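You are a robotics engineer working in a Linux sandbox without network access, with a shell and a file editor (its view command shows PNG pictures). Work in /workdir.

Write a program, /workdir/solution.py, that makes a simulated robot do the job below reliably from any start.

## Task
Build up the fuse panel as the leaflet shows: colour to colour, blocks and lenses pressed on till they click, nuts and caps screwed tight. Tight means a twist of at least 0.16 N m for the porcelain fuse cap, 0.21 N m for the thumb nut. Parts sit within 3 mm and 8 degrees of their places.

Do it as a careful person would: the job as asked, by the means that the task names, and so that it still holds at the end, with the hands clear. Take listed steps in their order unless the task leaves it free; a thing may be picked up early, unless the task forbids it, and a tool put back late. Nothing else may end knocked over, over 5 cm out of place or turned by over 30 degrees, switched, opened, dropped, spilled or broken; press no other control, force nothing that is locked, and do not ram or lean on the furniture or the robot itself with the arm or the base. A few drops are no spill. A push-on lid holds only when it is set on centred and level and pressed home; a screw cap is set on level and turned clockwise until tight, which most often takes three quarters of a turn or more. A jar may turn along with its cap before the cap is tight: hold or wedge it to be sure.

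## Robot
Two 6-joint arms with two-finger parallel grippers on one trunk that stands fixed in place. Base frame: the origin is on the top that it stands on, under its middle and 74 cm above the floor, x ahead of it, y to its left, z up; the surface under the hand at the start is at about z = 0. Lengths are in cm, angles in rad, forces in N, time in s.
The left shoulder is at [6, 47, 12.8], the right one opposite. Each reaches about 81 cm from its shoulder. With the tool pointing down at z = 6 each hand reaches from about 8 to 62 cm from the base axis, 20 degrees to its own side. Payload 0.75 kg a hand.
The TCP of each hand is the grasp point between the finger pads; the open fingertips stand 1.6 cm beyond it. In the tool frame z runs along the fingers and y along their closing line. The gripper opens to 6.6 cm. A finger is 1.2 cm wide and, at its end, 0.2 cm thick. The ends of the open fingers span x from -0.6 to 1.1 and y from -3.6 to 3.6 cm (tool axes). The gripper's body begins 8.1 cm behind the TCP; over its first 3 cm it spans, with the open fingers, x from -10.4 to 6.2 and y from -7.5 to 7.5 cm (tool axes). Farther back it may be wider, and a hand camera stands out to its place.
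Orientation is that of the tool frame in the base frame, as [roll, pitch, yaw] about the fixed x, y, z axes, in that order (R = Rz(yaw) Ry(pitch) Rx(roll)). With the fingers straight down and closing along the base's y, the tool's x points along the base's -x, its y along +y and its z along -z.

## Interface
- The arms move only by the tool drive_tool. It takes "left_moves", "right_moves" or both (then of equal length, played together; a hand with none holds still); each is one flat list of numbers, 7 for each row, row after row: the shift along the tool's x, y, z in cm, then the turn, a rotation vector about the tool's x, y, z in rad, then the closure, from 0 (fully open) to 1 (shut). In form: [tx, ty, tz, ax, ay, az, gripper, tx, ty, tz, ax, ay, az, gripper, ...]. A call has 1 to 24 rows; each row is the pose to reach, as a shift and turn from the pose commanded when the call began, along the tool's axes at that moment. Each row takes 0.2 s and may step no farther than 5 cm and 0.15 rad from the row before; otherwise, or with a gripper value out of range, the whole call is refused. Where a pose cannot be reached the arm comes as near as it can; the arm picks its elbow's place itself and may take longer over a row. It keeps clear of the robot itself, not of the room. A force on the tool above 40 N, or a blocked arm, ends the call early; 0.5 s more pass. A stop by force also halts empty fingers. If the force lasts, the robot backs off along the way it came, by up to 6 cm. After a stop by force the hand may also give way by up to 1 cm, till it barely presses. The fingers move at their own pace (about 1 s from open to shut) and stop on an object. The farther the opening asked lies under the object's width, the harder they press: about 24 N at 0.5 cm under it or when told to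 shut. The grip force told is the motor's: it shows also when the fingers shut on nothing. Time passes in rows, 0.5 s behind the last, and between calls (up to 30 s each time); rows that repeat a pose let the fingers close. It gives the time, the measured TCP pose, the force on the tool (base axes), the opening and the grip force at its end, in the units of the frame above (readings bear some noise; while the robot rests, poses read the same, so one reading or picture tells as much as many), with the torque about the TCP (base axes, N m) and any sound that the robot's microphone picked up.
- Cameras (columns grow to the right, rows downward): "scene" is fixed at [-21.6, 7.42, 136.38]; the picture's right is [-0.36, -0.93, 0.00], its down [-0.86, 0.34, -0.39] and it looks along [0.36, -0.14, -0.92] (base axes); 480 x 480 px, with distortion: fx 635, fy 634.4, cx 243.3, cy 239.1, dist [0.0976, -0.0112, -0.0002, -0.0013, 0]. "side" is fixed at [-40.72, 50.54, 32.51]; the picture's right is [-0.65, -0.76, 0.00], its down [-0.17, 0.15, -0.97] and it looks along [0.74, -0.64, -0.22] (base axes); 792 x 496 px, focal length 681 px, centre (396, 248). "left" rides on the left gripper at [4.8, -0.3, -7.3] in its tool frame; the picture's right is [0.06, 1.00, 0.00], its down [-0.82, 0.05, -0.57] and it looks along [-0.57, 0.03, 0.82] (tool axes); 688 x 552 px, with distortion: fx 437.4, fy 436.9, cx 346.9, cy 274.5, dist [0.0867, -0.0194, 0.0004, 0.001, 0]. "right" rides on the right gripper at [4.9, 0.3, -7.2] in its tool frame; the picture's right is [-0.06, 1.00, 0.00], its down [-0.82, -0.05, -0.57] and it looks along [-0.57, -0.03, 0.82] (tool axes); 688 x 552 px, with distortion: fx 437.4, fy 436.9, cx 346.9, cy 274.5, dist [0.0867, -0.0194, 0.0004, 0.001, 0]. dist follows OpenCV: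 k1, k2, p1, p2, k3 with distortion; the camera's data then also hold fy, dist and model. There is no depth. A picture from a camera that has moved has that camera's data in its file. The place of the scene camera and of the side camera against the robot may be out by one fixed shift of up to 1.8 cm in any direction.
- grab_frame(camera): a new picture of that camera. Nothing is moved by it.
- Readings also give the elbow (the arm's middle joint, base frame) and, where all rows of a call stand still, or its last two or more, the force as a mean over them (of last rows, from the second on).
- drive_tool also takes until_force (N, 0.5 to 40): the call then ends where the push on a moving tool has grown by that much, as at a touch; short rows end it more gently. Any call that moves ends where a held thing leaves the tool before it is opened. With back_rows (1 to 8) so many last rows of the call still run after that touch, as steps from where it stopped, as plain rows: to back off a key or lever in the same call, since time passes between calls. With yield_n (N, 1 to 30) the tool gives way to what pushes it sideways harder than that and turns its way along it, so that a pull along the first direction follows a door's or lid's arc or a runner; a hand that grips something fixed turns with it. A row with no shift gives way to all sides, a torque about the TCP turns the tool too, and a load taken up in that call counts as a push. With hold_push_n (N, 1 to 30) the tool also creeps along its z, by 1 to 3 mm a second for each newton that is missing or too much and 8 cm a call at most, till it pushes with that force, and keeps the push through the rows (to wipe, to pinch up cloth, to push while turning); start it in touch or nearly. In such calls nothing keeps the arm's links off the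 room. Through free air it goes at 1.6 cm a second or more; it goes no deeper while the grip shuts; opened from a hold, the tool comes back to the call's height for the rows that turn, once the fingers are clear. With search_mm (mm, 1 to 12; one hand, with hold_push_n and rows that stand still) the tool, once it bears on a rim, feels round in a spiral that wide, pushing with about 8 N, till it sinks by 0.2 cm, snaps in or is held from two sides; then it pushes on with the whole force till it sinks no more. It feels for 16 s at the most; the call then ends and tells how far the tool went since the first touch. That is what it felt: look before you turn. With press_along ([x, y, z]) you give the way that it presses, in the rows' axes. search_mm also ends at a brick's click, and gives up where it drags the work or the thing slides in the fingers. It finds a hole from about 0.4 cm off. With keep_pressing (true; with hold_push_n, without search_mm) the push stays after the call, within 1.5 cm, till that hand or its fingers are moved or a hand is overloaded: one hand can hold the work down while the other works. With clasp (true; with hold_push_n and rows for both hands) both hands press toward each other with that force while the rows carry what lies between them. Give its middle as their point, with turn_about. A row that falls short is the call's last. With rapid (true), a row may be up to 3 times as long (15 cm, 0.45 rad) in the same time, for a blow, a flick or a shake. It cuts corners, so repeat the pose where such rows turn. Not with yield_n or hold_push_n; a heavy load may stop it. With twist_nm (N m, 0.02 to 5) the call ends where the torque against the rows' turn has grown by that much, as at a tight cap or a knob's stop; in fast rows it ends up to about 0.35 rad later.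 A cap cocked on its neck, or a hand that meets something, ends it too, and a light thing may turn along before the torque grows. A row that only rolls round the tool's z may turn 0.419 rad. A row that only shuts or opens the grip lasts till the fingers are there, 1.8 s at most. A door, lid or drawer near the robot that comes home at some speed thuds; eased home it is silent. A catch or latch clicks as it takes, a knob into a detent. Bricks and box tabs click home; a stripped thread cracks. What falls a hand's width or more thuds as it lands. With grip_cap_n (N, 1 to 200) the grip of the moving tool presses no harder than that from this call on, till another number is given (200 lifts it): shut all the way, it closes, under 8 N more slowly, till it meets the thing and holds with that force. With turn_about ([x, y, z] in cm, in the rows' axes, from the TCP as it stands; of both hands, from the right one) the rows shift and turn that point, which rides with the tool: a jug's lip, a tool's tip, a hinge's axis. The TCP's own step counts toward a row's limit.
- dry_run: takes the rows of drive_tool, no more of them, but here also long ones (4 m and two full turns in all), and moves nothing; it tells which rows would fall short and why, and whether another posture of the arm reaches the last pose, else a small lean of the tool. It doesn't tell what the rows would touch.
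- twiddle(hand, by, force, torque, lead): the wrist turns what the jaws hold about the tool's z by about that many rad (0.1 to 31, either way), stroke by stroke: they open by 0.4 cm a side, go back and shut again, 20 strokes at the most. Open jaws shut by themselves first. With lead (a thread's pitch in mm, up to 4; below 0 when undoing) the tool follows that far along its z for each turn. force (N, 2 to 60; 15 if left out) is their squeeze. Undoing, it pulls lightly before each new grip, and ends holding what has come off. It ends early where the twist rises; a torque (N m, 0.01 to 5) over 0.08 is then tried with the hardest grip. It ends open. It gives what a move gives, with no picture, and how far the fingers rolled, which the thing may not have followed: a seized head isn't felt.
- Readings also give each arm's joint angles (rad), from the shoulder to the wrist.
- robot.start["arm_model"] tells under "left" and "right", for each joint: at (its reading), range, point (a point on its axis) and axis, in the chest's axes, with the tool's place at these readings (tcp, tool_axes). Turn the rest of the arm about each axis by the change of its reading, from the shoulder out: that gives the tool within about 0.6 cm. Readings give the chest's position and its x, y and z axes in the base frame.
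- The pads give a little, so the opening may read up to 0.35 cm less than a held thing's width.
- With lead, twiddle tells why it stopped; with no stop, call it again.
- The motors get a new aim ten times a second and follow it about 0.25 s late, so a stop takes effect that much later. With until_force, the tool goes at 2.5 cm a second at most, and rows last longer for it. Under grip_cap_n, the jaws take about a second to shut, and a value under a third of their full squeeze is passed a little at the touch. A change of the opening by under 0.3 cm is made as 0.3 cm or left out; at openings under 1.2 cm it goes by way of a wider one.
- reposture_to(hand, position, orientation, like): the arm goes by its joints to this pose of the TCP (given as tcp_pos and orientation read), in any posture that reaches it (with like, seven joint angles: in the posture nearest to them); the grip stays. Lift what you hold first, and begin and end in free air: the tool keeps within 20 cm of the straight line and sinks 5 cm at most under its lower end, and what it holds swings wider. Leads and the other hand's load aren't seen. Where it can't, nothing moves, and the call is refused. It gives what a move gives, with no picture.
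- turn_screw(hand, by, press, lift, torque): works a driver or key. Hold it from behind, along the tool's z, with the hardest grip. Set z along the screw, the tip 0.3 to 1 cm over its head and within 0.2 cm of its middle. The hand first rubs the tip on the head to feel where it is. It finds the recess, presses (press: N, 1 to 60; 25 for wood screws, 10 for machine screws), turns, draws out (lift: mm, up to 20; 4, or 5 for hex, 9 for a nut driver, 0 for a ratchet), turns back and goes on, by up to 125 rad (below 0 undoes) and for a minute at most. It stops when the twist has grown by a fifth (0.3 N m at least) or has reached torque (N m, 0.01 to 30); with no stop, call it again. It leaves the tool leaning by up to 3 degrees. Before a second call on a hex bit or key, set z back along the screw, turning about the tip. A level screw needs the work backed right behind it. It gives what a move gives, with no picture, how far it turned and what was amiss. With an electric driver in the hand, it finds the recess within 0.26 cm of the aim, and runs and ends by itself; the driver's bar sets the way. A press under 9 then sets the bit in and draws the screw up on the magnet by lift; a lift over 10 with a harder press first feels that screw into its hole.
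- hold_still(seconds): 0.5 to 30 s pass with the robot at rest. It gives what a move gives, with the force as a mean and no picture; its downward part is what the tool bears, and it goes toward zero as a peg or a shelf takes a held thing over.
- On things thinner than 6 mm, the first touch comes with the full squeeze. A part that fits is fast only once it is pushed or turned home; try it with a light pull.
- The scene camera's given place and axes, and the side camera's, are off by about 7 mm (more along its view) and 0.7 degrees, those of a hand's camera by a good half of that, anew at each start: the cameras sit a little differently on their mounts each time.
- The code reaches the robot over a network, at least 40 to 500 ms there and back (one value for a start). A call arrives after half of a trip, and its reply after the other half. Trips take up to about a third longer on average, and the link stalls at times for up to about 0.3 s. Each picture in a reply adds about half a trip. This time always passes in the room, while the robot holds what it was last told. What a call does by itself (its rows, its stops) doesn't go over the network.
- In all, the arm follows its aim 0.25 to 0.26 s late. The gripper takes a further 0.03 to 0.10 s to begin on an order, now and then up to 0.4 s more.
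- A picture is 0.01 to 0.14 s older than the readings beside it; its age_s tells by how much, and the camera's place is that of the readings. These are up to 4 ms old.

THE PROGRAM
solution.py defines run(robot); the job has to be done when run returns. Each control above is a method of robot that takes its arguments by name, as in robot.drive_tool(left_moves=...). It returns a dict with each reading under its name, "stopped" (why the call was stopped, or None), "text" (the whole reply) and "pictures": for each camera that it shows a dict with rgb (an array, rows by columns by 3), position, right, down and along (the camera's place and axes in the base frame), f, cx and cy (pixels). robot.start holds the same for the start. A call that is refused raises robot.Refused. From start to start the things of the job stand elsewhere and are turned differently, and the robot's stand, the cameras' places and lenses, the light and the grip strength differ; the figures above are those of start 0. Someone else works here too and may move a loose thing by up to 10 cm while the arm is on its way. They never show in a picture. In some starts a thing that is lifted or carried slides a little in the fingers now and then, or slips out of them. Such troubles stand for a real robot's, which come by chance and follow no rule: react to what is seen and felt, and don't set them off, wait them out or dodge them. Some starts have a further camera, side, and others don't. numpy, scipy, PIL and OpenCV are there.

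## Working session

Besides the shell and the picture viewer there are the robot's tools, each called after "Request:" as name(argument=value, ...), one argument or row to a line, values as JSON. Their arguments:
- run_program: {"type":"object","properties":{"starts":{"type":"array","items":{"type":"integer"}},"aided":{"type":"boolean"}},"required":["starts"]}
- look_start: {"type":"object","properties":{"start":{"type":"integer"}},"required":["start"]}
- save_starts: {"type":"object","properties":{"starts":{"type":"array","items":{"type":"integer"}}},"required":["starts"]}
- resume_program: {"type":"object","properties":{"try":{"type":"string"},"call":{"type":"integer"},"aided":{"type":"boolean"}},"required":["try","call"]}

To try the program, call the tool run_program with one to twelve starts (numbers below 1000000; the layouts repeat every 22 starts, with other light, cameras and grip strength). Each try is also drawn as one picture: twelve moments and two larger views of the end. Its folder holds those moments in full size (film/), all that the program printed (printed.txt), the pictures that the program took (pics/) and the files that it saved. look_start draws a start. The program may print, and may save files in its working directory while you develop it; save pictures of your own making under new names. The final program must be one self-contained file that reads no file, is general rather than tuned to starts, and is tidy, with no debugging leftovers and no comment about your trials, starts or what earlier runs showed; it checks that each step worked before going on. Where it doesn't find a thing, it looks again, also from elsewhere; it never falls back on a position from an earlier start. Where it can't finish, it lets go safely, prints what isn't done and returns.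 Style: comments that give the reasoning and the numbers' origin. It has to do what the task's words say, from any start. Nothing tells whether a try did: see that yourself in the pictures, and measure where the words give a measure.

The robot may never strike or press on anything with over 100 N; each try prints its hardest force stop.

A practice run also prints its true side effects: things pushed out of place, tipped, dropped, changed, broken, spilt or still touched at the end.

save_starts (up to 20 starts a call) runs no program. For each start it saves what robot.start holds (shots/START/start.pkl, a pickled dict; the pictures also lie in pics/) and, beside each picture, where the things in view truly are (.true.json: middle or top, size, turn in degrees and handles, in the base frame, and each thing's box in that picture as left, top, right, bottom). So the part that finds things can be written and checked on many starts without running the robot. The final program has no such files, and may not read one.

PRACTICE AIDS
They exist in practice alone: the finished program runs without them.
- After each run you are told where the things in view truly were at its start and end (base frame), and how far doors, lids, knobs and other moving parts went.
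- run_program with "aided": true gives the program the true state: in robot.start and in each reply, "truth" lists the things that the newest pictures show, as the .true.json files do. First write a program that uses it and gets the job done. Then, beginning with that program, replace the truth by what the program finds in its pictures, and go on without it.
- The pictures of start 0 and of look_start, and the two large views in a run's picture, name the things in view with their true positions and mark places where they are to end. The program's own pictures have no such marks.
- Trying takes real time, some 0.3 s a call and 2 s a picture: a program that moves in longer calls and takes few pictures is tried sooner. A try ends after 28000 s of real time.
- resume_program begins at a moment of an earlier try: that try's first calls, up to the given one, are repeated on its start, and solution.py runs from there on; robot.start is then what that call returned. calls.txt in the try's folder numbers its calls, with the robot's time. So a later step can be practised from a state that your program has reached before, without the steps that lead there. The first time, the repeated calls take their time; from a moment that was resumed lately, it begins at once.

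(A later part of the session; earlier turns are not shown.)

```bash
cd /workdir/src; cat s3_vision* s4_arm*
```

```text
# ------------------------------------------------------------------ vision
# Things are located by drawing their model into the picture and moving it
# until its outlines lie on colour edges.

# Typical colours, once a picture is balanced so that the table reads as listed.
COLOURS = dict(table=(150, 150, 112), board=(86, 61, 46), white=(200, 185, 154),
               brass=(160, 115, 45), red=(170, 48, 38), green=(68, 130, 62), blue=(58, 82, 135),
               orange=(215, 100, 12), black=(30, 24, 19), bulb=(182, 167, 131),
               steel=(140, 126, 100), grey=(155, 145, 128), glare=(245, 240, 195), any=(0, 0, 0))
# Upright walls get about half the light of the faces on top.
COLOURS.update({'dark ' + name: tuple(.55 * np.array(COLOURS[name]))
                for name in ('red', 'green', 'blue', 'brass', 'grey')})
COLOURS.update({'dark white': (160, 147, 120), 'polished': (110, 76, 28)})
COLOUR_INDEX = {name: i for i, name in enumerate(COLOURS)}
ANY, GLARE = COLOUR_INDEX['any'], COLOUR_INDEX['glare']


def hues(rgb):
    """Greenness and warmth: colour ratios that do not change with the brightness."""
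    r, g, b = np.moveaxis(np.log(rgb + np.float32(4)), -1, 0)
    return g - (r + b) / 2, (r - b) / 2


def white_balance(views):
    """Gains that give the table, the one pale green surface in these views, its listed colour."""
    rgb = np.concatenate([view.rgb[::6, ::6][~view.hidden[::6, ::6]] for view in views])
    green, warm = hues(rgb)
    table = (green > .07) & (green < .2) & (abs(warm - .11) < .17) & (rgb[:, 1] > 50)
    return (COLOURS['table'] / np.median(rgb[table], axis=0)).astype(np.float32)


def classify(rgb):
    """Name each pixel of a balanced picture by the index of a colour."""
    green, warm = hues(rgb)         # both are 0.14 for the table
    red = warm - green              # log of R / G
    bright = rgb[..., 1]
    rules = (('black', rgb.max(-1) < 38),
             ('blue', warm < -.08),
             ('green', (red < -.14) & (green > .22)),
             ('orange', (red > .55) & (green > .03) & (warm > .75)),
             ('red', (red > .55) & (green < -.13)),
             ('brass', (warm > .36) & (green > .17)),
             ('glare', (bright > 225) & (warm > .17)),
             ('table', (abs(green - .15) < .055) & (abs(warm - .14) < .13)),
             ('white', (abs(green - .04) < .06) & (abs(warm - .11) < .17) & (bright > 70)))
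    return np.select([rule for _, rule in rules], [COLOUR_INDEX[name] for name, _ in rules],
                     ANY).astype(np.uint8)


def tint(rgb):
    """Two hue coordinates and a brightness, scaled so that 1 is a clear difference."""
    total = rgb.sum(-1, keepdims=True) + 30
    return np.concatenate([(rgb[..., :1] - rgb[..., 1:2]) / total * 10,
                           (rgb[..., 2:] - rgb[..., 1:2]) / total * 10, np.log(total) * 1.2], -1)


TINTS = tint(np.array(list(COLOURS.values()), np.float32))
# Polished brass mirrors the room: its hue tells much, its brightness little.
TINT_WEIGHTS = np.array([(1, 1, .15 if name == 'polished' else 1) for name in COLOURS], np.float32)


@lru_cache(maxsize=2)
def straightening(size, f, fy, cx, cy, distortion):
    lens = np.array([[f, 0, cx], [0, fy, cy], [0, 0, 1]])
    ideal = np.array([[f, 0, cx], [0, f, cy], [0, 0, 1]])
    return cv2.initUndistortRectifyMap(lens, np.array(distortion), None, ideal, size, cv2.CV_32FC1)


def camera_pose(picture):
    return pose(np.array([picture[k] for k in ('right', 'down', 'along')]).T, picture['position'])


class View:
    """A hand camera's picture, freed of distortion, with the arm's readings at the time."""

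    def __init__(self, arm, picture):
        self.arm, self.read, self.joints, self.width = arm, arm.read, arm.joints, arm.width
        self.f, self.centre = picture['f'], np.array([picture['cx'], picture['cy']])
        self.size = picture['rgb'].shape[1::-1]
        maps = straightening(self.size, self.f, picture.get('fy', self.f), *self.centre,
                             tuple(picture.get('dist', np.zeros(5))))
        rgb = cv2.remap(picture['rgb'], *maps, cv2.INTER_CUBIC, borderMode=cv2.BORDER_REPLICATE)
        self.rgb = cv2.GaussianBlur(rgb, (0, 0), .7)
        self.rim = (np.minimum(*maps) < 1) | (maps[0] > self.size[0] - 2) | (maps[1] > self.size[1] - 2)
        self.refresh()

    def refresh(self):
        """Work out the camera's place and what the fingers hide from the arm's calibration."""
        self.tool = self.arm.corrected(self.read, self.joints)
        self.camera = self.tool @ self.arm.mount
        self.gain, self.known_classes = self.arm.gain, None
        hidden = self.rim.astype(np.uint8)
        for hull in finger_screens(self.width):
            uv = self.pixels(apply(inv(self.arm.mount), hull))
            cv2.fillConvexPoly(hidden, cv2.convexHull(np.round(uv).astype(np.int32)), 1)
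        margin = 7 if self.arm.calibrated else 41
        self.hidden = cv2.dilate(hidden, np.ones((margin, margin), np.uint8)) > 0

    @property
    def classes(self):
        if self.known_classes is None:
            self.known_classes = classify(self.rgb * self.gain)
        return self.known_classes

    def shows(self, *colours):
        return np.isin(self.classes, [COLOUR_INDEX[name] for name in colours]) & ~self.hidden

    def window(self, point, radius):
        """The part of the view round a point in the room, which is quicker to work on."""
        seen = apply(inv(self.camera), point)
        half = radius * self.f * norm(seen) / max(seen[2], 1) ** 2 + 12
        uv = self.pixels(seen)
        u0, v0 = np.clip(uv - half, 0, np.array(self.size) - 12).astype(int)
        u1, v1 = np.clip(uv + half, [u0 + 12, v0 + 12], self.size).astype(int)
        part = copy(self)
        part.centre, part.size = self.centre - [u0, v0], (u1 - u0, v1 - v0)
        part.rgb, part.rim, part.hidden, part.known_classes = (
            None if picture is None else picture[v0:v1, u0:u1]
            for picture in (self.rgb, self.rim, self.hidden, self.known_classes))
        return part

    def pixels(self, in_camera):
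        return in_camera[..., :2] / np.maximum(in_camera[..., 2:], .5) * self.f + self.centre

    def project(self, points):
        return self.pixels(apply(inv(self.camera), points))

    def inside(self, uv, margin=0):
        return ((uv >= margin) & (uv <= np.array(self.size) - 1 - margin)).all(-1)

    def sees(self, points):
        uv = self.project(np.atleast_2d(points))
        ok = self.inside(uv)
        u, v = np.round(uv[ok]).astype(int).T
        ok[ok] = ~self.hidden[v, u]
        return ok

    def ground(self, uv, z):
        """Where the rays through the pixels uv meet the height z."""
        uv = np.asarray(uv, float)
        rays = np.concatenate([(uv - self.centre) / self.f, np.ones_like(uv[..., :1])], -1)
        rays = rays @ self.camera[:3, :3].T
        eye = self.camera[:3, 3]
        return eye + rays * (z - eye[2]) / np.minimum(rays[..., 2:], -1e-3)

    def sample(self, uv):
        uv = uv.astype(np.float32)
        return self.gain * cv2.remap(self.rgb, uv[..., 0], uv[..., 1], cv2.INTER_LINEAR,
                                     borderMode=cv2.BORDER_REPLICATE)


def paint(view, model, to_camera):
    """Draw the shapes back to front: the picture of their indices, and their silhouettes."""
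    eye = inv(to_camera)[:3, 3]

    def nearness(i):
        points = model[i].points
        low, high = points.min(0), points.max(0)
        return (model[i].layer, -round(norm((low + high)[:2] / 2 - eye[:2]), 2),
                -max(low[2] - eye[2], eye[2] - high[2], 0), i)

    labels = np.full(view.size[::-1], -1, np.int16)
    silhouettes = []
    for i in sorted(range(len(model)), key=nearness):
        shape = model[i]
        if shape.facing is not None and (eye - shape.points[0]) @ shape.facing <= 0:
            continue
        points = apply(to_camera, shape.points)
        uv = view.pixels(points)
        if points[:, 2].min() < 1 or (uv.max(0) < 0).any() or (uv.min(0) > view.size).any():
            continue
        hull = cv2.convexHull(uv.astype(np.float32), returnPoints=False)[:, 0]
        cv2.fillConvexPoly(labels, np.round(uv[hull] * 16).astype(np.int32), i, shift=4)
        hull = np.r_[hull, hull[0]]
        silhouettes.append((i, shape.points[hull], uv[hull], points[hull, 2]))
    return labels, silhouettes


# Sample points on a model's visible outlines, with the colours expected on both sides.
Outline = namedtuple('Outline', 'points uv normals inner outer glossy')


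def outline(view, model, to_camera, behind='table', spacing=6., hidden=None):
    labels, silhouettes = paint(view, model, to_camera)
    if not silhouettes:
        return None
    rank = np.full(len(model) + 1, -1)
    points, normals, shape = [], [], []
    for order, (i, corners, uv, depth) in enumerate(silhouettes):
        rank[i] = order
        edges = np.diff(uv, axis=0)
        lengths = np.hypot(*edges.T) + 1e-9
        ends = np.r_[0, np.cumsum(lengths)]
        along = np.arange(spacing / 2, ends[-1], spacing)
        k = np.searchsorted(ends, along) - 1
        part = (along - ends[k]) / lengths[k]
        part = (part * depth[k] / (part * depth[k] + (1 - part) * depth[k + 1]))[:, None]
        points.append(corners[k] * (1 - part) + corners[k + 1] * part)
        normals.append(edges[k, ::-1] * [1, -1] / lengths[k, None])
        shape.append(np.full(len(k), i))
    points, normals, shape = map(np.concatenate, (points, normals, shape))
    uv = view.pixels(apply(to_camera, points))
    ok = view.inside(uv, 4) & (points[:, 2] > np.array([s.foot for s in model])[shape])
    points, normals, shape, uv = points[ok], normals[ok], shape[ok], uv[ok]

    def beside(picture, distance):
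        u, v = np.round(uv + distance * normals).astype(int).T
        return picture[v, u]

    colour = np.array([COLOUR_INDEX[s.colour] for s in model] + [COLOUR_INDEX[behind]])
    beyond = beside(labels, 2.5)
    inner, outer = colour[shape], colour[beyond]
    ok = (beside(labels, -2) == shape) & (rank[beyond] < rank[shape])
    ok &= (inner != outer) & (inner != ANY) & ~beside(view.hidden if hidden is None else hidden, 0)
    if ok.sum() < 10:
        return None
    glossy = np.array([s.glossy for s in model] + [False])[[shape, beyond],]
    return Outline(points[ok], uv[ok], normals[ok], inner[ok], outer[ok], glossy[:, ok])


def edge_scores(view, line, reach):
    """For each sample, how well each place along its normal looks like the expected edge."""
    steps = np.arange(-reach - 3, reach + 4)
    places = line.uv[:, None] + steps[:, None] * line.normals[:, None]
    aside = 1.2 * line.normals[:, None, ::-1] * [1, -1]
    profile = (view.sample(places + aside) + view.sample(places - aside)) / 2
    tints = tint(profile)
    inner, outer = (tints[:, :-6] + tints[:, 1:-5]) / 2, (tints[:, 6:] + tints[:, 5:-1]) / 2
    slope = norm(profile[:, 2:] - profile[:, :-2], axis=2)
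    before, here, after = slope[:, 1:-3], slope[:, 2:-2], slope[:, 3:-1]
    summit = np.clip((before - after) / (2 * np.minimum(before - 2 * here + after, -1e-3)), -.5, .5)
    unknown = (line.outer == ANY)[:, None]

    def likeness(inner_colour, outer_colour):
        want_inner, want_outer = TINTS[inner_colour][:, None], TINTS[outer_colour][:, None]
        weight = (TINT_WEIGHTS[inner_colour] * TINT_WEIGHTS[outer_colour])[:, None]
        miss_inner = (weight * (inner - want_inner) ** 2).sum(2)
        miss_outer = np.where(unknown, .5, (weight * (outer - want_outer) ** 2).sum(2))
        change = np.where(unknown[..., None], outer - inner, weight * (want_outer - want_inner))
        contrast = ((outer - inner) * change).sum(2) / ((change ** 2).sum(2) + 1e-2)
        return np.clip(2 * contrast, 0, 1) / (1 + miss_inner / 1.5) / (1 + miss_outer / 1.5)

    score = likeness(line.inner, line.outer)
    if line.glossy.any():
        glaring = np.where(line.glossy, GLARE, [line.inner, line.outer])
        score = np.maximum(score, .6 * likeness(*glaring))
    return score * here / (here + 8) * ((here >= before) & (here > after)), steps[3:-3] + summit


def sensitivity(view, camera, T, line):
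    """Each sample's place along its normal (px), and its change per step of the pose T."""
    levers = line.points @ T[:3, :3].T
    seen = apply(inv(camera), levers + T[:3, 3])
    depth = seen[:, 2:]
    pull = np.c_[line.normals, -(line.normals * seen[:, :2]).sum(1, keepdims=True) / depth]
    pull = (pull * view.f / depth) @ camera[:3, :3].T
    return (view.pixels(seen) * line.normals).sum(1), np.c_[pull, np.cross(levers, pull)]


# quality: the share of the outline that lies on a fitting edge, 0.75 to 0.9 at best.
# information: the inverse covariance of the pose that the edges alone give.
Fit = namedtuple('Fit', 'pose quality count information')


def fit(view, model, guess, spread, reaches=(24, 10, 4), camera=None, start=None, **drawing):
    """Fit a model's pose to the picture, drawn toward the guess as its spread says."""
    camera = view.camera if camera is None else camera
    prior = np.diag(1 / np.square(spread))
    T = guess if start is None else start
    for reach in reaches:
        line = outline(view, model, inv(camera) @ T, **drawing)
        if line is None:
            return Fit(T, 0., 0, np.zeros((6, 6)))
        score, offset = edge_scores(view, line, reach)
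        best = np.argsort(-score, 1)[:, :3]
        score = np.take_along_axis(score, best, 1)
        edges = (line.uv * line.normals).sum(1)[:, None] + np.take_along_axis(offset, best, 1)
        # Each sample weighs its three best edges; the tolerance narrows as the model settles.
        for tolerance in np.geomspace(reach / 2, max(reach / 10, .7), 7):
            places, J = sensitivity(view, camera, T, line)
            miss = edges - places[:, None]
            weights = score * np.exp(-miss ** 2 / (2 * tolerance ** 2))
            weights /= weights.sum(1, keepdims=True) + .08
            information = J.T @ (J * weights.sum(1, keepdims=True)) / (2 * tolerance) ** 2
            gradient = J.T @ (weights * miss).sum(1) / (2 * tolerance) ** 2
            T = nudged(T, np.linalg.solve(information + prior,
                                          gradient + prior @ difference(guess, T)))
    return Fit(T, weights.sum(1).mean(), len(weights), information)


def scan(view, model, guess, span, camera=None, **drawing):
    """The best pose on a grid of +-span (three of its six are not 0), as a start for fit."""
    camera = view.camera if camera is None else camera
    line = outline(view, model, inv(camera) @ guess, spacing=10, **drawing)
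    if line is None:
        return guess
    J = sensitivity(view, camera, guess, line)[1].astype(np.float32)
    counts = np.minimum(span * np.sqrt((J ** 2).mean(0)) / 2, 14).astype(int)
    ticks = [np.linspace(-s, s, 2 * n + 1) if n else [0] for s, n in zip(span, counts)]
    steps = np.stack(np.meshgrid(*ticks), -1).reshape(-1, 6).astype(np.float32)
    reach = 80
    score = edge_scores(view, line, reach)[0].astype(np.float32)
    score = cv2.blur(cv2.dilate(score, np.ones((1, 5), np.uint8)), (5, 1))
    score[:, [0, -1]] = 0
    total = sum(row[np.clip(steps @ pull + reach + .5, 0, 2 * reach).astype(int)]
                for row, pull in zip(score, J))
    return nudged(guess, steps[total.argmax()])


PLAIN = ('white', 'brass', 'red', 'green', 'blue', 'orange')


def agreement(view, model, T):
    """How well the model's coloured areas match the picture (0 to 1), and the share in sight."""
    labels = paint(view, model, inv(view.camera) @ T)[0]
    names = [s.colour.removeprefix('dark ') for s in model]
    wanted = np.array([COLOUR_INDEX[n] if n in PLAIN else ANY for n in names] + [ANY])
    # Walls, and flat faces that stand on edge, take on the table's colour, so they count for less.
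    on_edge = [s.facing is not None and abs(T[2, :3] @ s.facing) < .5 for s in model]
    weight = np.array([(.1 if edge else .3 if s.colour != n else 1.) * (n in PLAIN)
                       for s, n, edge in zip(model, names, on_edge)] + [0.], np.float32)[labels]
    body, seen = labels >= 0, ~view.hidden
    if not (body & seen).any():
        return 0., 0.
    classes = view.classes
    hits = np.where(classes == wanted[labels], 1., .6 * (classes == GLARE))
    distance = cv2.distanceTransform((~body).astype(np.uint8), cv2.DIST_L2, 3)
    near = (distance > 1.5) & (distance < .7 * view.f / norm(T[:3, 3] - view.camera[:3, 3]))
    spill = np.isin(classes[near & seen], wanted[wanted != ANY]).sum()
    points = np.concatenate([s.points for s in model])[::5]
    return ((hits * weight)[seen].sum() / (weight[seen].sum() + spill + 1),
            view.sees(apply(T, points)).mean())


# -------------------------------------------------------------------- arms

# Friction holds each joint until the command leads it by about this much (rad).
DEAD_BAND = np.array([.005, .007, .0075, .002, .002, .0055])
FULL_WIDTH = 6.6
SHOULDERS = {'left': np.array([6., 47., 12.8]), 'right': np.array([6., -47., 12.8])}


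def read_pose(reply, hand):
    roll, pitch, yaw = reply[hand + '_orientation']
    return pose(rot_z(yaw) @ rot_y(pitch) @ rot_x(roll), reply[hand + '_tcp_pos'])


class Arm:
    """One arm, addressed by true poses: it allows for the readings' errors and for friction."""

    def __init__(self, robot, hand):
        self.robot, self.hand = robot, hand
        self.shoulder = SHOULDERS[hand]
        self.signs = np.array([-1, 1, 1, -1, 1, -1]) if hand == 'left' else np.ones(6)
        self.take(robot.start)
        self.given_mount = inv(self.read) @ camera_pose(robot.start['pictures'][hand])
        self.mount = self.given_mount
        self.offset, self.flex = np.zeros(6), np.zeros(6)
        self.gain = np.ones(3, np.float32)
        self.fingers, self.sightings, self.calibrated = None, [], False
        self.play = np.zeros(6)         # how far the command leads each joint
        self.opening = FULL_WIDTH       # the opening last asked for
        self.heard = ''                 # the sounds since this was last emptied

    def take(self, reply):
        self.reply = reply
        self.read = read_pose(reply, self.hand)
        self.joints = np.delete(reply[self.hand + '_joint angles'], 2) * self.signs
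        self.width = reply[self.hand + '_width']

    def error(self, q):
        """By how much the true joint angles exceed the readings."""
        return self.offset + self.flex * weight_torque(self.shoulder, q)

    def corrected(self, read, joints):
        return (read @ inv(forward(self.shoulder, joints))
                @ forward(self.shoulder, joints + self.error(joints)))

    @property
    def tool(self):
        return self.corrected(self.read, self.joints)

    @property
    def posture(self):
        q = inverse(self.shoulder, self.tool)
        return self.joints + self.error(self.joints) if q is None else q

    def leeway(self, q):
        """How far each joint is from the nearer end of its range."""
        return np.minimum(q - self.offset - JOINT_LOW, JOINT_HIGH - q + self.offset)

    def solve(self, T):
        """The true joint angles for a tool pose, or None if it is out of range."""
        q = inverse(self.shoulder, T)
        return q if q is not None and self.leeway(q).min() > 0 else None

    def look(self):
        picture = self.robot.grab_frame(camera=self.hand)['pictures'][self.hand]
        return View(self, picture)

    def drive(self, steps, **options):
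        """One call through poses in the tool's frame; False if a stop that was asked for ends it."""
        rows = [[*step[:3, 3], *rotvec(step[:3, :3]), 1 - self.opening / FULL_WIDTH]
                for step in steps]
        try:
            self.take(self.robot.drive_tool(**{self.hand + '_moves': np.ravel(rows).tolist()},
                                            **options))
        except self.robot.Refused as refusal:
            raise Trouble(f'a move of the {self.hand} arm was refused: {refusal}') from None
        self.heard += self.reply.get('heard') or ''
        stopped = self.reply['stopped']
        if stopped or 'hold_push_n' in options:
            self.play = np.zeros(6)
        if stopped and 'left the tool' in stopped:
            raise Slipped(f'a part slipped out of the {self.hand} hand')
        if stopped and not options.keys() & {'until_force', 'twist_nm', 'search_mm'}:
            raise Trouble(f'the {self.hand} arm was stopped: {stopped}')
        return not stopped

    def strides(self, path):
        """Each step of a joint path in rows: a row may go 5 cm and turn 0.15 rad."""
        poses = [forward(self.shoulder, q) for q in path]
        steps = np.array([difference(b, a) for a, b in zip(poses, poses[1:])])
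        return np.maximum(norm(steps[:, :3], axis=1) / 4.8, norm(steps[:, 3:], axis=1) / .144)

    def follow(self, path, speed=.85, **options):
        """Go through true joint angles at a share of the top speed, easing in and out."""
        here, play = self.posture, self.play
        path = np.array([here, *path])
        distance = np.r_[0, np.cumsum(self.strides(path) + 1e-6)]
        count = int(distance[-1] / speed + min(1.5, 4 * distance[-1])) + 1
        ramp = np.minimum(np.minimum(np.arange(count) + 1, np.arange(count, 0, -1) * .8), 2)
        marks = np.cumsum(ramp) / ramp.sum() * distance[-1]
        stations = np.array([np.interp(marks, distance, joint) for joint in path.T]).T
        commands = [here - self.error(here) + play]
        turning_point = here
        for q in stations:
            # The command leads each joint by its dead band, the way it has to go.
            moving = abs(q - turning_point) > .0006
            play = np.where(moving, DEAD_BAND * np.sign(q - turning_point), play)
            turning_point = np.where(moving, q, turning_point)
            command = q - self.error(q) + play
            pieces = int(self.strides([commands[-1], command])[0]) + 1
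            commands += list(np.linspace(commands[-1], command, pieces + 1)[1:])
        # A joint that is left at the edge of its dead band creeps on, so the lead is taken back.
        commands += [commands[-1], commands[-1] - .8 * play]
        poses = [forward(self.shoulder, q) for q in commands]
        while len(poses) > 1:
            # About 20 rows a call keep its whole turn under half a revolution.
            count = 20 if len(poses) > 23 else len(poses) - 1
            if not self.drive([inv(poses[0]) @ T for T in poses[1:count + 1]], **options):
                return False
            poses = poses[count:]
        # After a short move, what a joint fell short by still lies in its play.
        small = abs(path - here).max(0) < .03
        self.play = np.clip(.2 * play + small * (path[-1] - self.posture), -DEAD_BAND, DEAD_BAND)
        return True

    def line(self, start, end):
        """Joint angles along the straight line between two poses, or None if out of range."""
        step = difference(end, start)
        count = int(max(norm(step[:3]), 15 * norm(step[3:]))) + 1
        path = [self.solve(nudged(start, step * (i + 1) / count)) for i in range(count)]
        return None if any(q is None for q in path) else path

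    def slide(self, T, speed=.5, **options):
        path = self.line(self.tool, T)
        if path is None:
            raise Trouble(f'the {self.hand} arm cannot reach that far')
        return self.follow(path, speed, **options)

    def settle(self, T, point=np.zeros(3), tolerance=.03, tries=5):
        """Bring a point that rides on the tool to where the tool pose T puts it.

        The big joints stick and slip by a millimetre or so; the last of the
        sideways error is taken out with the wrist, which tilts the tool by 0.3
        degrees for each millimetre.
        """
        for _ in range(tries):
            tool = self.tool
            miss = np.r_[apply(T, point) - apply(tool, point), difference(T, tool)[3:]]
            if norm(miss[:3]) > .25 or norm(miss[3:]) > .03:
                self.slide(T)
            elif norm(miss[:2]) > tolerance or abs(miss[5]) > tolerance / 5:
                q = self.posture
                J = jacobian(self.shoulder, q, apply(tool, point))[[0, 1, 5], 3:]
                self.follow([q + np.r_[0, 0, 0, np.linalg.solve(J, miss[[0, 1, 5]])]])
            else:
                break

    def set_opening(self, opening, **options):
        self.opening = float(np.clip(opening, 0, FULL_WIDTH))
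        self.drive([np.eye(4)], **options)

    def press(self, force, seconds=1., aside=np.zeros(3), **options):
        """Push straight down with a force, and shift the command sideways meanwhile."""
        R = self.tool[:3, :3]
        return self.drive([shift(*aside @ R)] * round(seconds * 5), hold_push_n=force,
                          press_along=(-R[2]).tolist(), **options)

    @property
    def twist(self):
        """The torque (N m) that the wrist exerts, clockwise from above."""
        return -self.read[:3, 2] @ self.reply[self.hand + '_torque']

    def find_fingers(self, views):
        """Where the open fingers truly are, in the tool's frame that the given mount implies."""
        view = copy(views[0])
        view.rgb = np.mean([v.rgb for v in views], axis=0).astype(np.uint8)     # blurs all else
        model = finger_shapes(view.width)
        drawing = dict(camera=self.given_mount, behind='any', hidden=view.rim)
        fits = []
        for corner in product((-.6, 0, .6), repeat=3):      # edges within a finger can mislead a fit
            start = scan(view, model, shift(*corner), np.array([.6, .6, .6, 0, 0, 0]), **drawing)
            fits.append(fit(view, model, np.eye(4), [.5] * 3 + [.006] * 3, (16, 10, 6, 4, 3),
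                            start=start, spacing=4, **drawing))
        return max(fits, key=lambda found: found.quality)

    def note_panel(self, view, found):
        """Keep a sighting of the panel for the calibration."""
        # The arm's own scatter, 0.3 mm and 0.1 degrees at the hand, as it shows at the panel.
        lever = np.eye(6)
        lever[:3, 3:] = np.cross(np.eye(3), found.pose[:3, 3] - view.tool[:3, 3]).T
        scatter = lever @ np.diag(np.square([.03] * 3 + [.002] * 3)) @ lever.T
        self.sightings.append((view.read, view.joints, view.camera, found.pose,
                               whitening(found.information, scatter)))

    def misses(self, x, panel):
        """Adopt the calibration x; how far the fingers and the panel then are from their pictures.

        x holds the joints' offsets, their flex per N m and the mount's error,
        in units of their usual spread.
        """
        self.offset = x[:6] * [.02, .02, .02, .05, .05, .05]
        self.flex = [0, 0, .0008, -.0055, -.006, 0] + x[6:12] * [0, .0005, .001, .002, .002, 0]
        self.mount = nudged(self.given_mount, x[12:] * [.4, .4, .4, .01, .01, .01])
        weight = whitening(self.fingers.information, np.diag(np.square([.015] * 3 + [.002] * 3)))
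        rows = [weight @ difference(self.given_mount @ inv(self.mount), self.fingers.pose)]
        for read, joints, assumed, seen, weight in self.sightings:
            camera = self.corrected(read, joints) @ self.mount
            rows.append(weight @ difference(assumed @ inv(camera) @ panel, seen))
        return np.concatenate(rows)


def whitening(information, scatter):
    covariance = np.linalg.inv(information + 1e-3 * np.eye(6)) + scatter
    return np.linalg.cholesky(np.linalg.inv(covariance)).T


def calibrate(arms, guess):
    """Calibrate the arms so that all their sightings show one panel, flat on the table."""
    def panel(x):
        return nudged(guess, x[:6] * [3, 3, .02, .001, .001, .2])

    def misses(x):
        own = x[6:].reshape(-1, 18)
        return np.concatenate([x] + [arm.misses(y, panel(x)) for arm, y in zip(arms, own)])

    x = least_squares(misses, np.zeros(6 + 18 * len(arms)), loss='soft_l1', f_scale=2,
                      max_nfev=15).x
    misses(x)
    for arm in arms:
        arm.calibrated = True
    return panel(x)
```

```bash
cd /workdir/src; cat s5_parts* s6_scene*
```

```text
# ------------------------------------------------------------------- parts

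# width: between the fingers when it is built in. waist: height of the middle
# of its coloured area, where it is also held when it is only moved.
Kind = namedtuple('Kind', 'width height waist')
KINDS = {'block': Kind(1.485, 2.06, 1.03), 'ring': Kind(2.48, 1.78, 1.),
         'cartridge': Kind(2.08, 4.8, 3.2), 'nut': Kind(2.92, 1.5, .85),
         'lens': Kind(2.08, 2.1, 1.), 'cap': Kind(4.14, 5.8, 3.6), 'cover': Kind(.8, RIB_TOP, 0.)}
# Which parts a patch of each colour may belong to. Caps come first, since
# their brass collars would pass for nuts.
SEEDS = {'white': ('cap',), 'red': ('ring', 'cartridge'), 'green': ('ring', 'cartridge', 'block'),
         'blue': ('ring', 'cartridge', 'block'), 'orange': ('lens',), 'brass': ('nut',)}
ON_TABLE = (1., 1., .03, .004, .004, .3)        # spread of a pose that rests on the table
ROUGHLY = (3., 3., 3., .1, .1, .1)              # the same, seen by an arm not yet calibrated


@dataclass(eq=False)
class Part:
    kind: str
    colour: str
    pose: np.ndarray
    score: float = 0.       # how well it matched its best picture: 0.8 and more when sure
    distance: float = 30.   # from where that was taken
    top: float = 0.         # a block's or ring's: evidence that its top is where its pose says

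    def __str__(self):
        return f'{self.colour} {self.kind}'

    @property
    def model(self):
        return part_model(self.kind, self.colour, abs(self.pose[2, 2]) < .5)

    @property
    def points(self):
        return apply(self.pose, np.concatenate([shape.points for shape in self.model]))

    @property
    def waist(self):
        return apply(self.pose, [0, 0, KINDS[self.kind].waist])

    @property
    def footprint(self):
        return cv2.convexHull(self.points[:, :2].astype(np.float32))

    @property
    def upright(self):
        return self.pose[2, 2] > .9

    @property
    def trust(self):
        """Ranks rival readings of one thing.

        From afar a squat part may seem to lie on its side, and a cap explains
        more of a picture than the nut that its collar resembles.
        """
        unlikely = not self.upright and self.kind in ('ring', 'nut', 'lens')
        return self.score - self.distance * (.01 + .004 * unlikely) + .15 * (self.kind == 'cap')

    def resting(self, R, x, y):
        """This part turned to R and lying on the table, with its waist above (x, y)."""
        part = replace(self, pose=pose(R))
        part.pose[:3, 3] = [x, y, 0] - np.r_[part.waist[:2], part.points[:, 2].min()]
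        return part


def headed(R, count):
    return [rot_z(k * np.pi / 6) @ R for k in range(count)]


def rests(kind):
    """The usual ways that a part lies on a table, as lists of rotations 30 degrees apart."""
    upright, lying, over = [np.eye(3)], headed(rot_y(np.pi / 2), 12), [rot_x(np.pi)]
    # Which end of a block or ring is its top is settled afterwards.
    return {'block': [headed(np.eye(3), 6), lying, headed(rot_x(np.pi / 2), 12)],
            'ring': [upright], 'cartridge': [upright, lying]}.get(kind, [upright, lying, over])


def screw_evidence(view, block):
    """Above 0 if the view shows that the block's screws are where its pose says, else below."""
    evidence = 0.
    for side in (1, -1):
        spots = apply(block.pose, [[0, y, 1.03 + side * 1.07] for y in (-1.45, -.48, .48, 1.45)])
        sight = view.camera[:3, 3] - spots.mean(0)
        facing = side * block.pose[:3, 2] @ sight / norm(sight)
        uv = view.project(spots[view.sees(spots)])
        if facing < .2 or len(uv) < 2:
            continue
        around = np.mgrid[-2:3, -2:3].reshape(2, -1).T * 20 / norm(sight)
        green, warm = hues(view.sample(uv[:, None] + around))
        brass = ((warm - green > .05) & (warm > .2)).any(1).mean()
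        if brass > .5 or norm(sight) < 38:      # from farther off they may be too small to show
            evidence += side * (2 * brass - 1) * min(facing * 60 / norm(sight), 2)
    return evidence


def funnel_evidence(view, ring):
    """The same for the funnel in a ring's top, which shows from close by and from above.

    The funnel's colour differs from the face round it by 10 % and more; on the
    underside the same two circles differ by under 4 %.
    """
    side, height = round(ring.pose[2, 2]), KINDS['ring'].height
    circles = apply(ring.pose, lathe([(radius, height * (side > 0)) for radius in (.72, .92)]))
    if not side or ring.distance > 17 or not view.sees(circles).all():
        return 0.
    funnel, face = np.log(view.sample(view.project(circles).reshape(2, -1, 2)) + 10)
    return side * (1. if np.median(abs(funnel - face).mean(1)) > .065 else -1.)


# The two ends of these parts have one outline, and are told apart by a detail.
TOP_MARKS = {'block': screw_evidence, 'ring': funnel_evidence}


def with_top(part, evidence):
    """The part, turned over if that is what the evidence says."""
    over = shift(z=KINDS[part.kind].height) @ pose(rot_y(np.pi)) if evidence < 0 else np.eye(4)
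    return replace(part, pose=part.pose @ over, top=abs(evidence))


def measure(view, part, reaches=(10, 4)):
    """The part with its pose on the table refined and scored in this view."""
    window = view.window(part.waist, KINDS[part.kind].height / 2 + 2.6)
    guess = shift(z=-part.points[:, 2].min()) @ part.pose
    found = fit(window, part.model, guess, ON_TABLE, reaches, spacing=4)
    part = replace(part, pose=found.pose, distance=norm(part.waist - view.camera[:3, 3]))
    if part.kind in TOP_MARKS:
        part = with_top(part, TOP_MARKS[part.kind](window, part))
    match, in_sight = agreement(window, part.model, part.pose)
    return replace(part, score=np.sqrt(match * min(found.quality / .7, 1)) * min(in_sight + .3, 1))


def lined_up(view, part, middle):
    """The part shifted so that one of its own patches of colour lies round the pixel middle."""
    labels = paint(view, part.model, inv(view.camera) @ part.pose)[0]
    coloured = np.array([shape.colour.endswith(part.colour) for shape in part.model] + [False])
    stats, middles = cv2.connectedComponentsWithStats(coloured[labels].astype(np.uint8))[2:]
    height = part.waist[2]
    return [replace(part, pose=shift(*view.ground(middle, height) - view.ground(own, height))
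                    @ part.pose)
            for own, area in zip(middles[1:], stats[1:, cv2.CC_STAT_AREA]) if area > 12]


def identify(view, colour, middle, kinds=(), tumbled=False):
    """The part and pose that best explain the patch of colour round the pixel middle.

    A ring on its side has so plain an outline that other things would pass
    for it. It is thought of only if tumbled says that there may be one.
    """
    def match(part):
        return agreement(view, part.model, part.pose)[0]

    place = view.ground(middle, 1.5)
    view = view.window(place, 6)
    middle = view.project(place)
    options = []
    for kind in kinds or SEEDS[colour]:
        for way in rests(kind):
            tries = [Part(kind, colour, np.eye(4)).resting(R, 0, 0) for R in way]
            under = view.ground(middle, tries[0].waist[2])
            best = max((replace(part, pose=shift(*under[:2]) @ part.pose) for part in tries),
                       key=match)
            options.append(max([best] + lined_up(view, best, middle), key=match))
    options = sorted(((match(part), part) for part in options), key=lambda entry: -entry[0])
    measured = [measure(view, part, (16, 8, 4)) for share, part in options[:3]
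                if share > max(.25, .7 * options[0][0])]
    if tumbled and all(part.score < .72 for part in measured):
        # Its area is much the same at any heading, so each one is fitted.
        ring, under = Part('ring', colour, np.eye(4)), view.ground(middle, KINDS['ring'].width / 2)
        measured += [measure(view, ring.resting(R, *under[:2]), (16, 8, 4))
                     for R in headed(rot_y(np.pi / 2), 6)]
    return max(measured, key=lambda part: part.trust, default=None)


def identify_raised(view, colour, middle, kind):
    """The same for a part that lies on something else: it is read as if at the board's height."""
    floor, view = shift(z=BOARD[2]), copy(view)
    view.camera = inv(floor) @ view.camera
    part = identify(view, colour, middle, [kind], kind == 'ring')
    return part and replace(part, pose=floor @ part.pose)


def triangulated(readings):
    """For each few of the readings (eye, part) whose sight lines meet: (support, the part there)."""
    for some in (*combinations(readings, 3), *combinations(readings, 2)):
        ways = np.array([(part.waist - eye) / norm(part.waist - eye) for eye, part in some])
        across = np.concatenate([np.eye(3) - np.outer(way, way) for way in ways])
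        eyes = np.concatenate([eye - way * (way @ eye) for way, (eye, _) in zip(ways, some)])
        point = np.linalg.lstsq(across, eyes, rcond=None)[0]
        apart = max(angle_between(a, b) for a, b in combinations(ways, 2)) > .25
        if apart and abs(across @ point - eyes).max() < .35 and .3 < point[2] < 8:
            best = max((part for _, part in some), key=lambda part: part.score)
            yield (sum(part.score - .3 for _, part in some),
                   replace(best, pose=shift(*point - best.waist) @ best.pose))


def patches(view, colour, smallest=.4, largest=40.):
    """The patches of a colour whose area (cm2) is in range: their middle pixels, largest first."""
    mask = view.shows(*((colour, 'glare') if colour == 'brass' else (colour,))).astype(np.uint8)
    mask = cv2.morphologyEx(mask, cv2.MORPH_OPEN, np.ones((3, 3), np.uint8))
    count, labels, stats, middles = cv2.connectedComponentsWithStats(mask)
    found = []
    for i in 1 + np.argsort(-stats[1:, cv2.CC_STAT_AREA]):
        scale = norm(view.ground(middles[i], 1.5) - view.camera[:3, 3]) / view.f
        if smallest < stats[i, cv2.CC_STAT_AREA] * scale ** 2 < largest and scale * view.f < 62:
            found.append(middles[i])
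    return found


def on_open_table(view, middle):
    """Whether the table shows round this pixel, as it does not round a printed or fixed thing."""
    circle = lathe([(2.6, 0), (3.4, 0)], *view.ground(middle, 1.)[:2], sides=16)
    u, v = np.round(view.project(circle[view.sees(circle)])).astype(int).T
    return len(u) > 8 and (view.classes[v, u] == COLOUR_INDEX['table']).mean() > .4


def silhouette(view, points):
    """The pixels that the hull of these points covers."""
    mask = np.zeros(view.size[::-1], np.uint8)
    seen = apply(inv(view.camera), points)
    if seen[:, 2].max() > 1:
        hull = cv2.convexHull(np.round(view.pixels(seen)).astype(np.int32))
        cv2.fillConvexPoly(mask, hull, 1)
    return mask > 0


def vanished(view, part):
    """Whether the view shows bare table where the part was."""
    if view.sees(part.points[::5]).mean() < .5 or norm(part.waist - view.camera[:3, 3]) > 45:
        return False
    window = view.window(part.waist, 15 if part.kind == 'cover' else 5)
    place = silhouette(window, part.points) & ~window.hidden
    return place.sum() > 50 and window.shows('table')[place].mean() > .8


def find_plate(view, model, height, spread):
    """Fit the panel or the cover, starting from any two of its three coloured marks."""
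    marks = {colour: [view.ground(middle, height) for middle in patches(view, colour, .5, 12)]
             for colour in SOCKETS}
    guesses = []
    for first, second in combinations(SOCKETS, 2):
        a, b = np.array([[*SOCKETS[colour], height] for colour in (first, second)])
        for p, q in product(marks[first], marks[second]):
            if abs(norm(q - p) / norm(b - a) - 1) < .2:
                R = rot_z(np.arctan2(*(q - p)[1::-1]) - np.arctan2(*(b - a)[1::-1]))
                guess = pose(R, (p + q) / 2 - R @ (a + b) / 2)
                if all(norm(difference(guess, other) * [1, 1, 1, 9, 9, 9]) > 1.5
                       for other in guesses):
                    guesses.append(guess)
    span = np.array([1.5, 1.5, 0, 0, 0, .12])
    fits = [fit(view, model, guess, spread, start=scan(view, model, guess, span))
            for guess in guesses]
    return max((found for found in fits if found.quality > .6 and found.count > 100),
               key=lambda found: found.quality * found.count, default=None)


# ------------------------------------------------------------------- scene
# What stands on the table is kept as a list of known things, and as a map of
# the places where the table was seen and where something else was.

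CELL, CORNER, GRID = .25, np.array([-20., -75.]), (380, 560)
GRID_X, GRID_Y = np.mgrid[:GRID[0], :GRID[1]].astype(np.float32) * CELL + CORNER[:, None, None]
BASE_RADIUS = 9.75
CLUTTER = 7.        # assumed height of anything unknown that is not the leaflet


def cells(points):
    index = np.clip((points[..., :2] - CORNER) / CELL + .5, 0, np.array(GRID) - 1).astype(int)
    return index[..., 0], index[..., 1]


def round_kernel(radius):
    return cv2.getStructuringElement(cv2.MORPH_ELLIPSE, (2 * round(radius / CELL) + 1,) * 2)


def morph(mask, operation, radius):
    return cv2.morphologyEx(mask.astype(np.uint8), operation, round_kernel(radius)) > 0


def robot_hulls():
    """The trunk's foot, its mast, which leans backward, and the arms' bases and shoulders.

    They are as wide as the robot's own guard against meeting itself takes them.
    """
    hulls = [lathe([(5., 6.)]), lathe([(3.4, 11.)])]
    hulls += [lathe([(2.3, 19 + 2.2 * back)], -back) for back in range(0, 20, 2)]
    for x, y, _ in SHOULDERS.values():
        hulls += [lathe([(radius, top)], x, y)
                  for radius, top in ((BASE_RADIUS, 8.5), (7, 12.5), (4.5, 16))]
    return hulls


class Scene:
    def __init__(self):
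        self.panel = None
        self.built = []         # parts in place, with poses in the panel's frame
        self.loose = []
        self.missed = set()     # the sorts of part, as (kind, colour), that had to be searched for
        self.failed_grips = []  # tool poses at which a part could not be picked up or set down
        # How many views showed each cell as table, as a known thing, as paper, as anything else.
        self.votes = np.zeros((4, *GRID), np.int16)

    def hulls(self, without=None):
        """The convex pieces of all known things, as points in the base frame."""
        things = [(part.model, part.pose) for part in self.loose if part is not without]
        things += [] if self.panel is None else [(panel_model(self.built), self.panel)]
        return [apply(T, shape.points) for model, T in things for shape in model]

    def covered(self, view, least_score):
        """The pixels that the panel and the well-matched parts account for."""
        mask = np.zeros(view.size[::-1], bool)
        for part in self.loose:
            if part.score > least_score or part.kind == 'cover':
                mask |= silhouette(view, part.points)
        if self.panel is not None:
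            points = np.concatenate([shape.points for shape in panel_model(self.built)])
            mask |= silhouette(view, apply(self.panel, points))
        return mask

    def overlapping(self, part):
        return [other for other in self.loose
                if cv2.intersectConvexConvex(part.footprint, other.footprint)[0] > .2]

    def add(self, part, overruling=False):
        """Take a part into the list, unless a better reading of the same thing is there."""
        rivals = self.overlapping(part)
        if part.kind != 'cover' and any(rival.kind == 'cover' for rival in rivals):
            return
        best = part if overruling else max([part] + rivals, key=lambda rival: rival.trust)
        if best.kind in TOP_MARKS:
            best = with_top(best, sum(rival.top * round(rival.pose[:3, 2] @ best.pose[:3, 2])
                                      for rival in [part] + rivals))
        self.loose = [other for other in self.loose if other not in rivals] + [best]

    def identify(self, view, colour, middle):
        return identify(view, colour, middle, tumbled=('ring', colour) in self.missed)

    def look_for_cover(self, view):
        found = find_plate(view, part_model('cover', 'grey'), PLATE, ON_TABLE)
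        if found is not None:
            cover = Part('cover', 'grey', found.pose, found.quality,
                         norm(found.pose[:3, 3] - view.camera[:3, 3]))
            covers = [part for part in self.loose if part.kind == 'cover']
            self.loose = [part for part in self.loose if part not in covers]
            self.loose.append(max([cover] + covers, key=lambda part: part.trust))

    def look_for_parts(self, view):
        self.loose = [part for part in self.loose if not vanished(view, part)]
        for colour in SEEDS:
            # A block is read again and again, since few views show its screws.
            covered = self.covered(view, .75)
            for block in self.loose:
                if block.kind == 'block' and block.top < 2:
                    covered &= ~silhouette(view, block.points)
            for middle in patches(view, colour, 3. if colour == 'white' else .4):
                if not covered[int(middle[1]), int(middle[0])] and on_open_table(view, middle):
                    part = self.identify(view, colour, middle)
                    if part is not None and part.score > .55:
                        self.add(part)

    def stray_patches(self, view, kind, colour, plate):
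        """The patches of colour on or beside a plate, panel or cover, that may be a part of this sort."""
        things = [(bare_panel(), self.panel)]
        things += [(part.model, self.panel @ part.pose) for part in self.built]
        things += [(part.model, part.pose) for part in self.loose if part.kind != kind]
        own = np.zeros(view.size[::-1], np.uint8)
        for model, T in things:
            for shape in model:
                if shape.colour.endswith(colour):
                    own |= silhouette(view, apply(T, shape.points))
        view = copy(view)
        near = silhouette(view, apply(plate, box(0, 0, BOARD[0] + 5, BOARD[1] + 5, 0, BULB_TOP)))
        view.hidden = view.hidden | ~near | (cv2.dilate(own, np.ones((11, 11), np.uint8)) > 0)
        return patches(view, colour, .7)

    def chart(self, view):
        """Enter what the view shows on the table into the map."""
        known = cv2.dilate(self.covered(view, .6).astype(np.uint8), np.ones((15, 15), np.uint8))
        table = cv2.erode(view.shows('table').astype(np.uint8), np.ones((3, 3), np.uint8))
        kinds = np.select([view.hidden, table > 0, known > 0, view.shows('white')], [0, 1, 2, 3], 4)
        seen = apply(inv(view.camera), np.stack([GRID_X, GRID_Y, 0 * GRID_X], -1))
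        uv = view.pixels(seen).astype(np.float32)
        kinds = cv2.remap(kinds.astype(np.uint8), uv[..., 0], uv[..., 1], cv2.INTER_NEAREST)
        kinds[(seen[..., 2] < 5) | (norm(seen, axis=2) > 62)] = 0
        self.votes += kinds == np.arange(1, 5)[:, None, None]

    def observe(self, view):
        self.look_for_parts(view)
        self.chart(view)

    def unknown_heights(self):
        table, known, paper, other = self.votes
        unseen = self.votes.sum(0) == 0
        free = morph(table > 0, cv2.MORPH_OPEN, .5) | (known > paper + other)
        doubt = morph(~free, cv2.MORPH_OPEN, .5)
        # The leaflet stands at the far side, 26 cm high, and leans back by about 20 degrees.
        leaflet = doubt & (GRID_X > 42) & ((paper > other) | unseen & (GRID_X > 45))
        leaflet = morph(morph(leaflet, cv2.MORPH_CLOSE, 3), cv2.MORPH_OPEN, 2.5) & doubt
        slope = np.minimum(np.cumsum(leaflet, axis=0) * CELL * 3, 27)
        return np.maximum(slope, CLUTTER * doubt).astype(np.float32)

    def known_heights(self, without=None):
        heights = np.zeros(GRID, np.float32)
        for points in sorted(self.hulls(without) + robot_hulls(), key=lambda p: p[:, 2].max()):
            corners = np.round((points[:, 1::-1] - CORNER[::-1]) / CELL * 16).astype(np.int32)
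            cv2.fillConvexPoly(heights, cv2.convexHull(corners), points[:, 2].max(), shift=4)
        return heights
```

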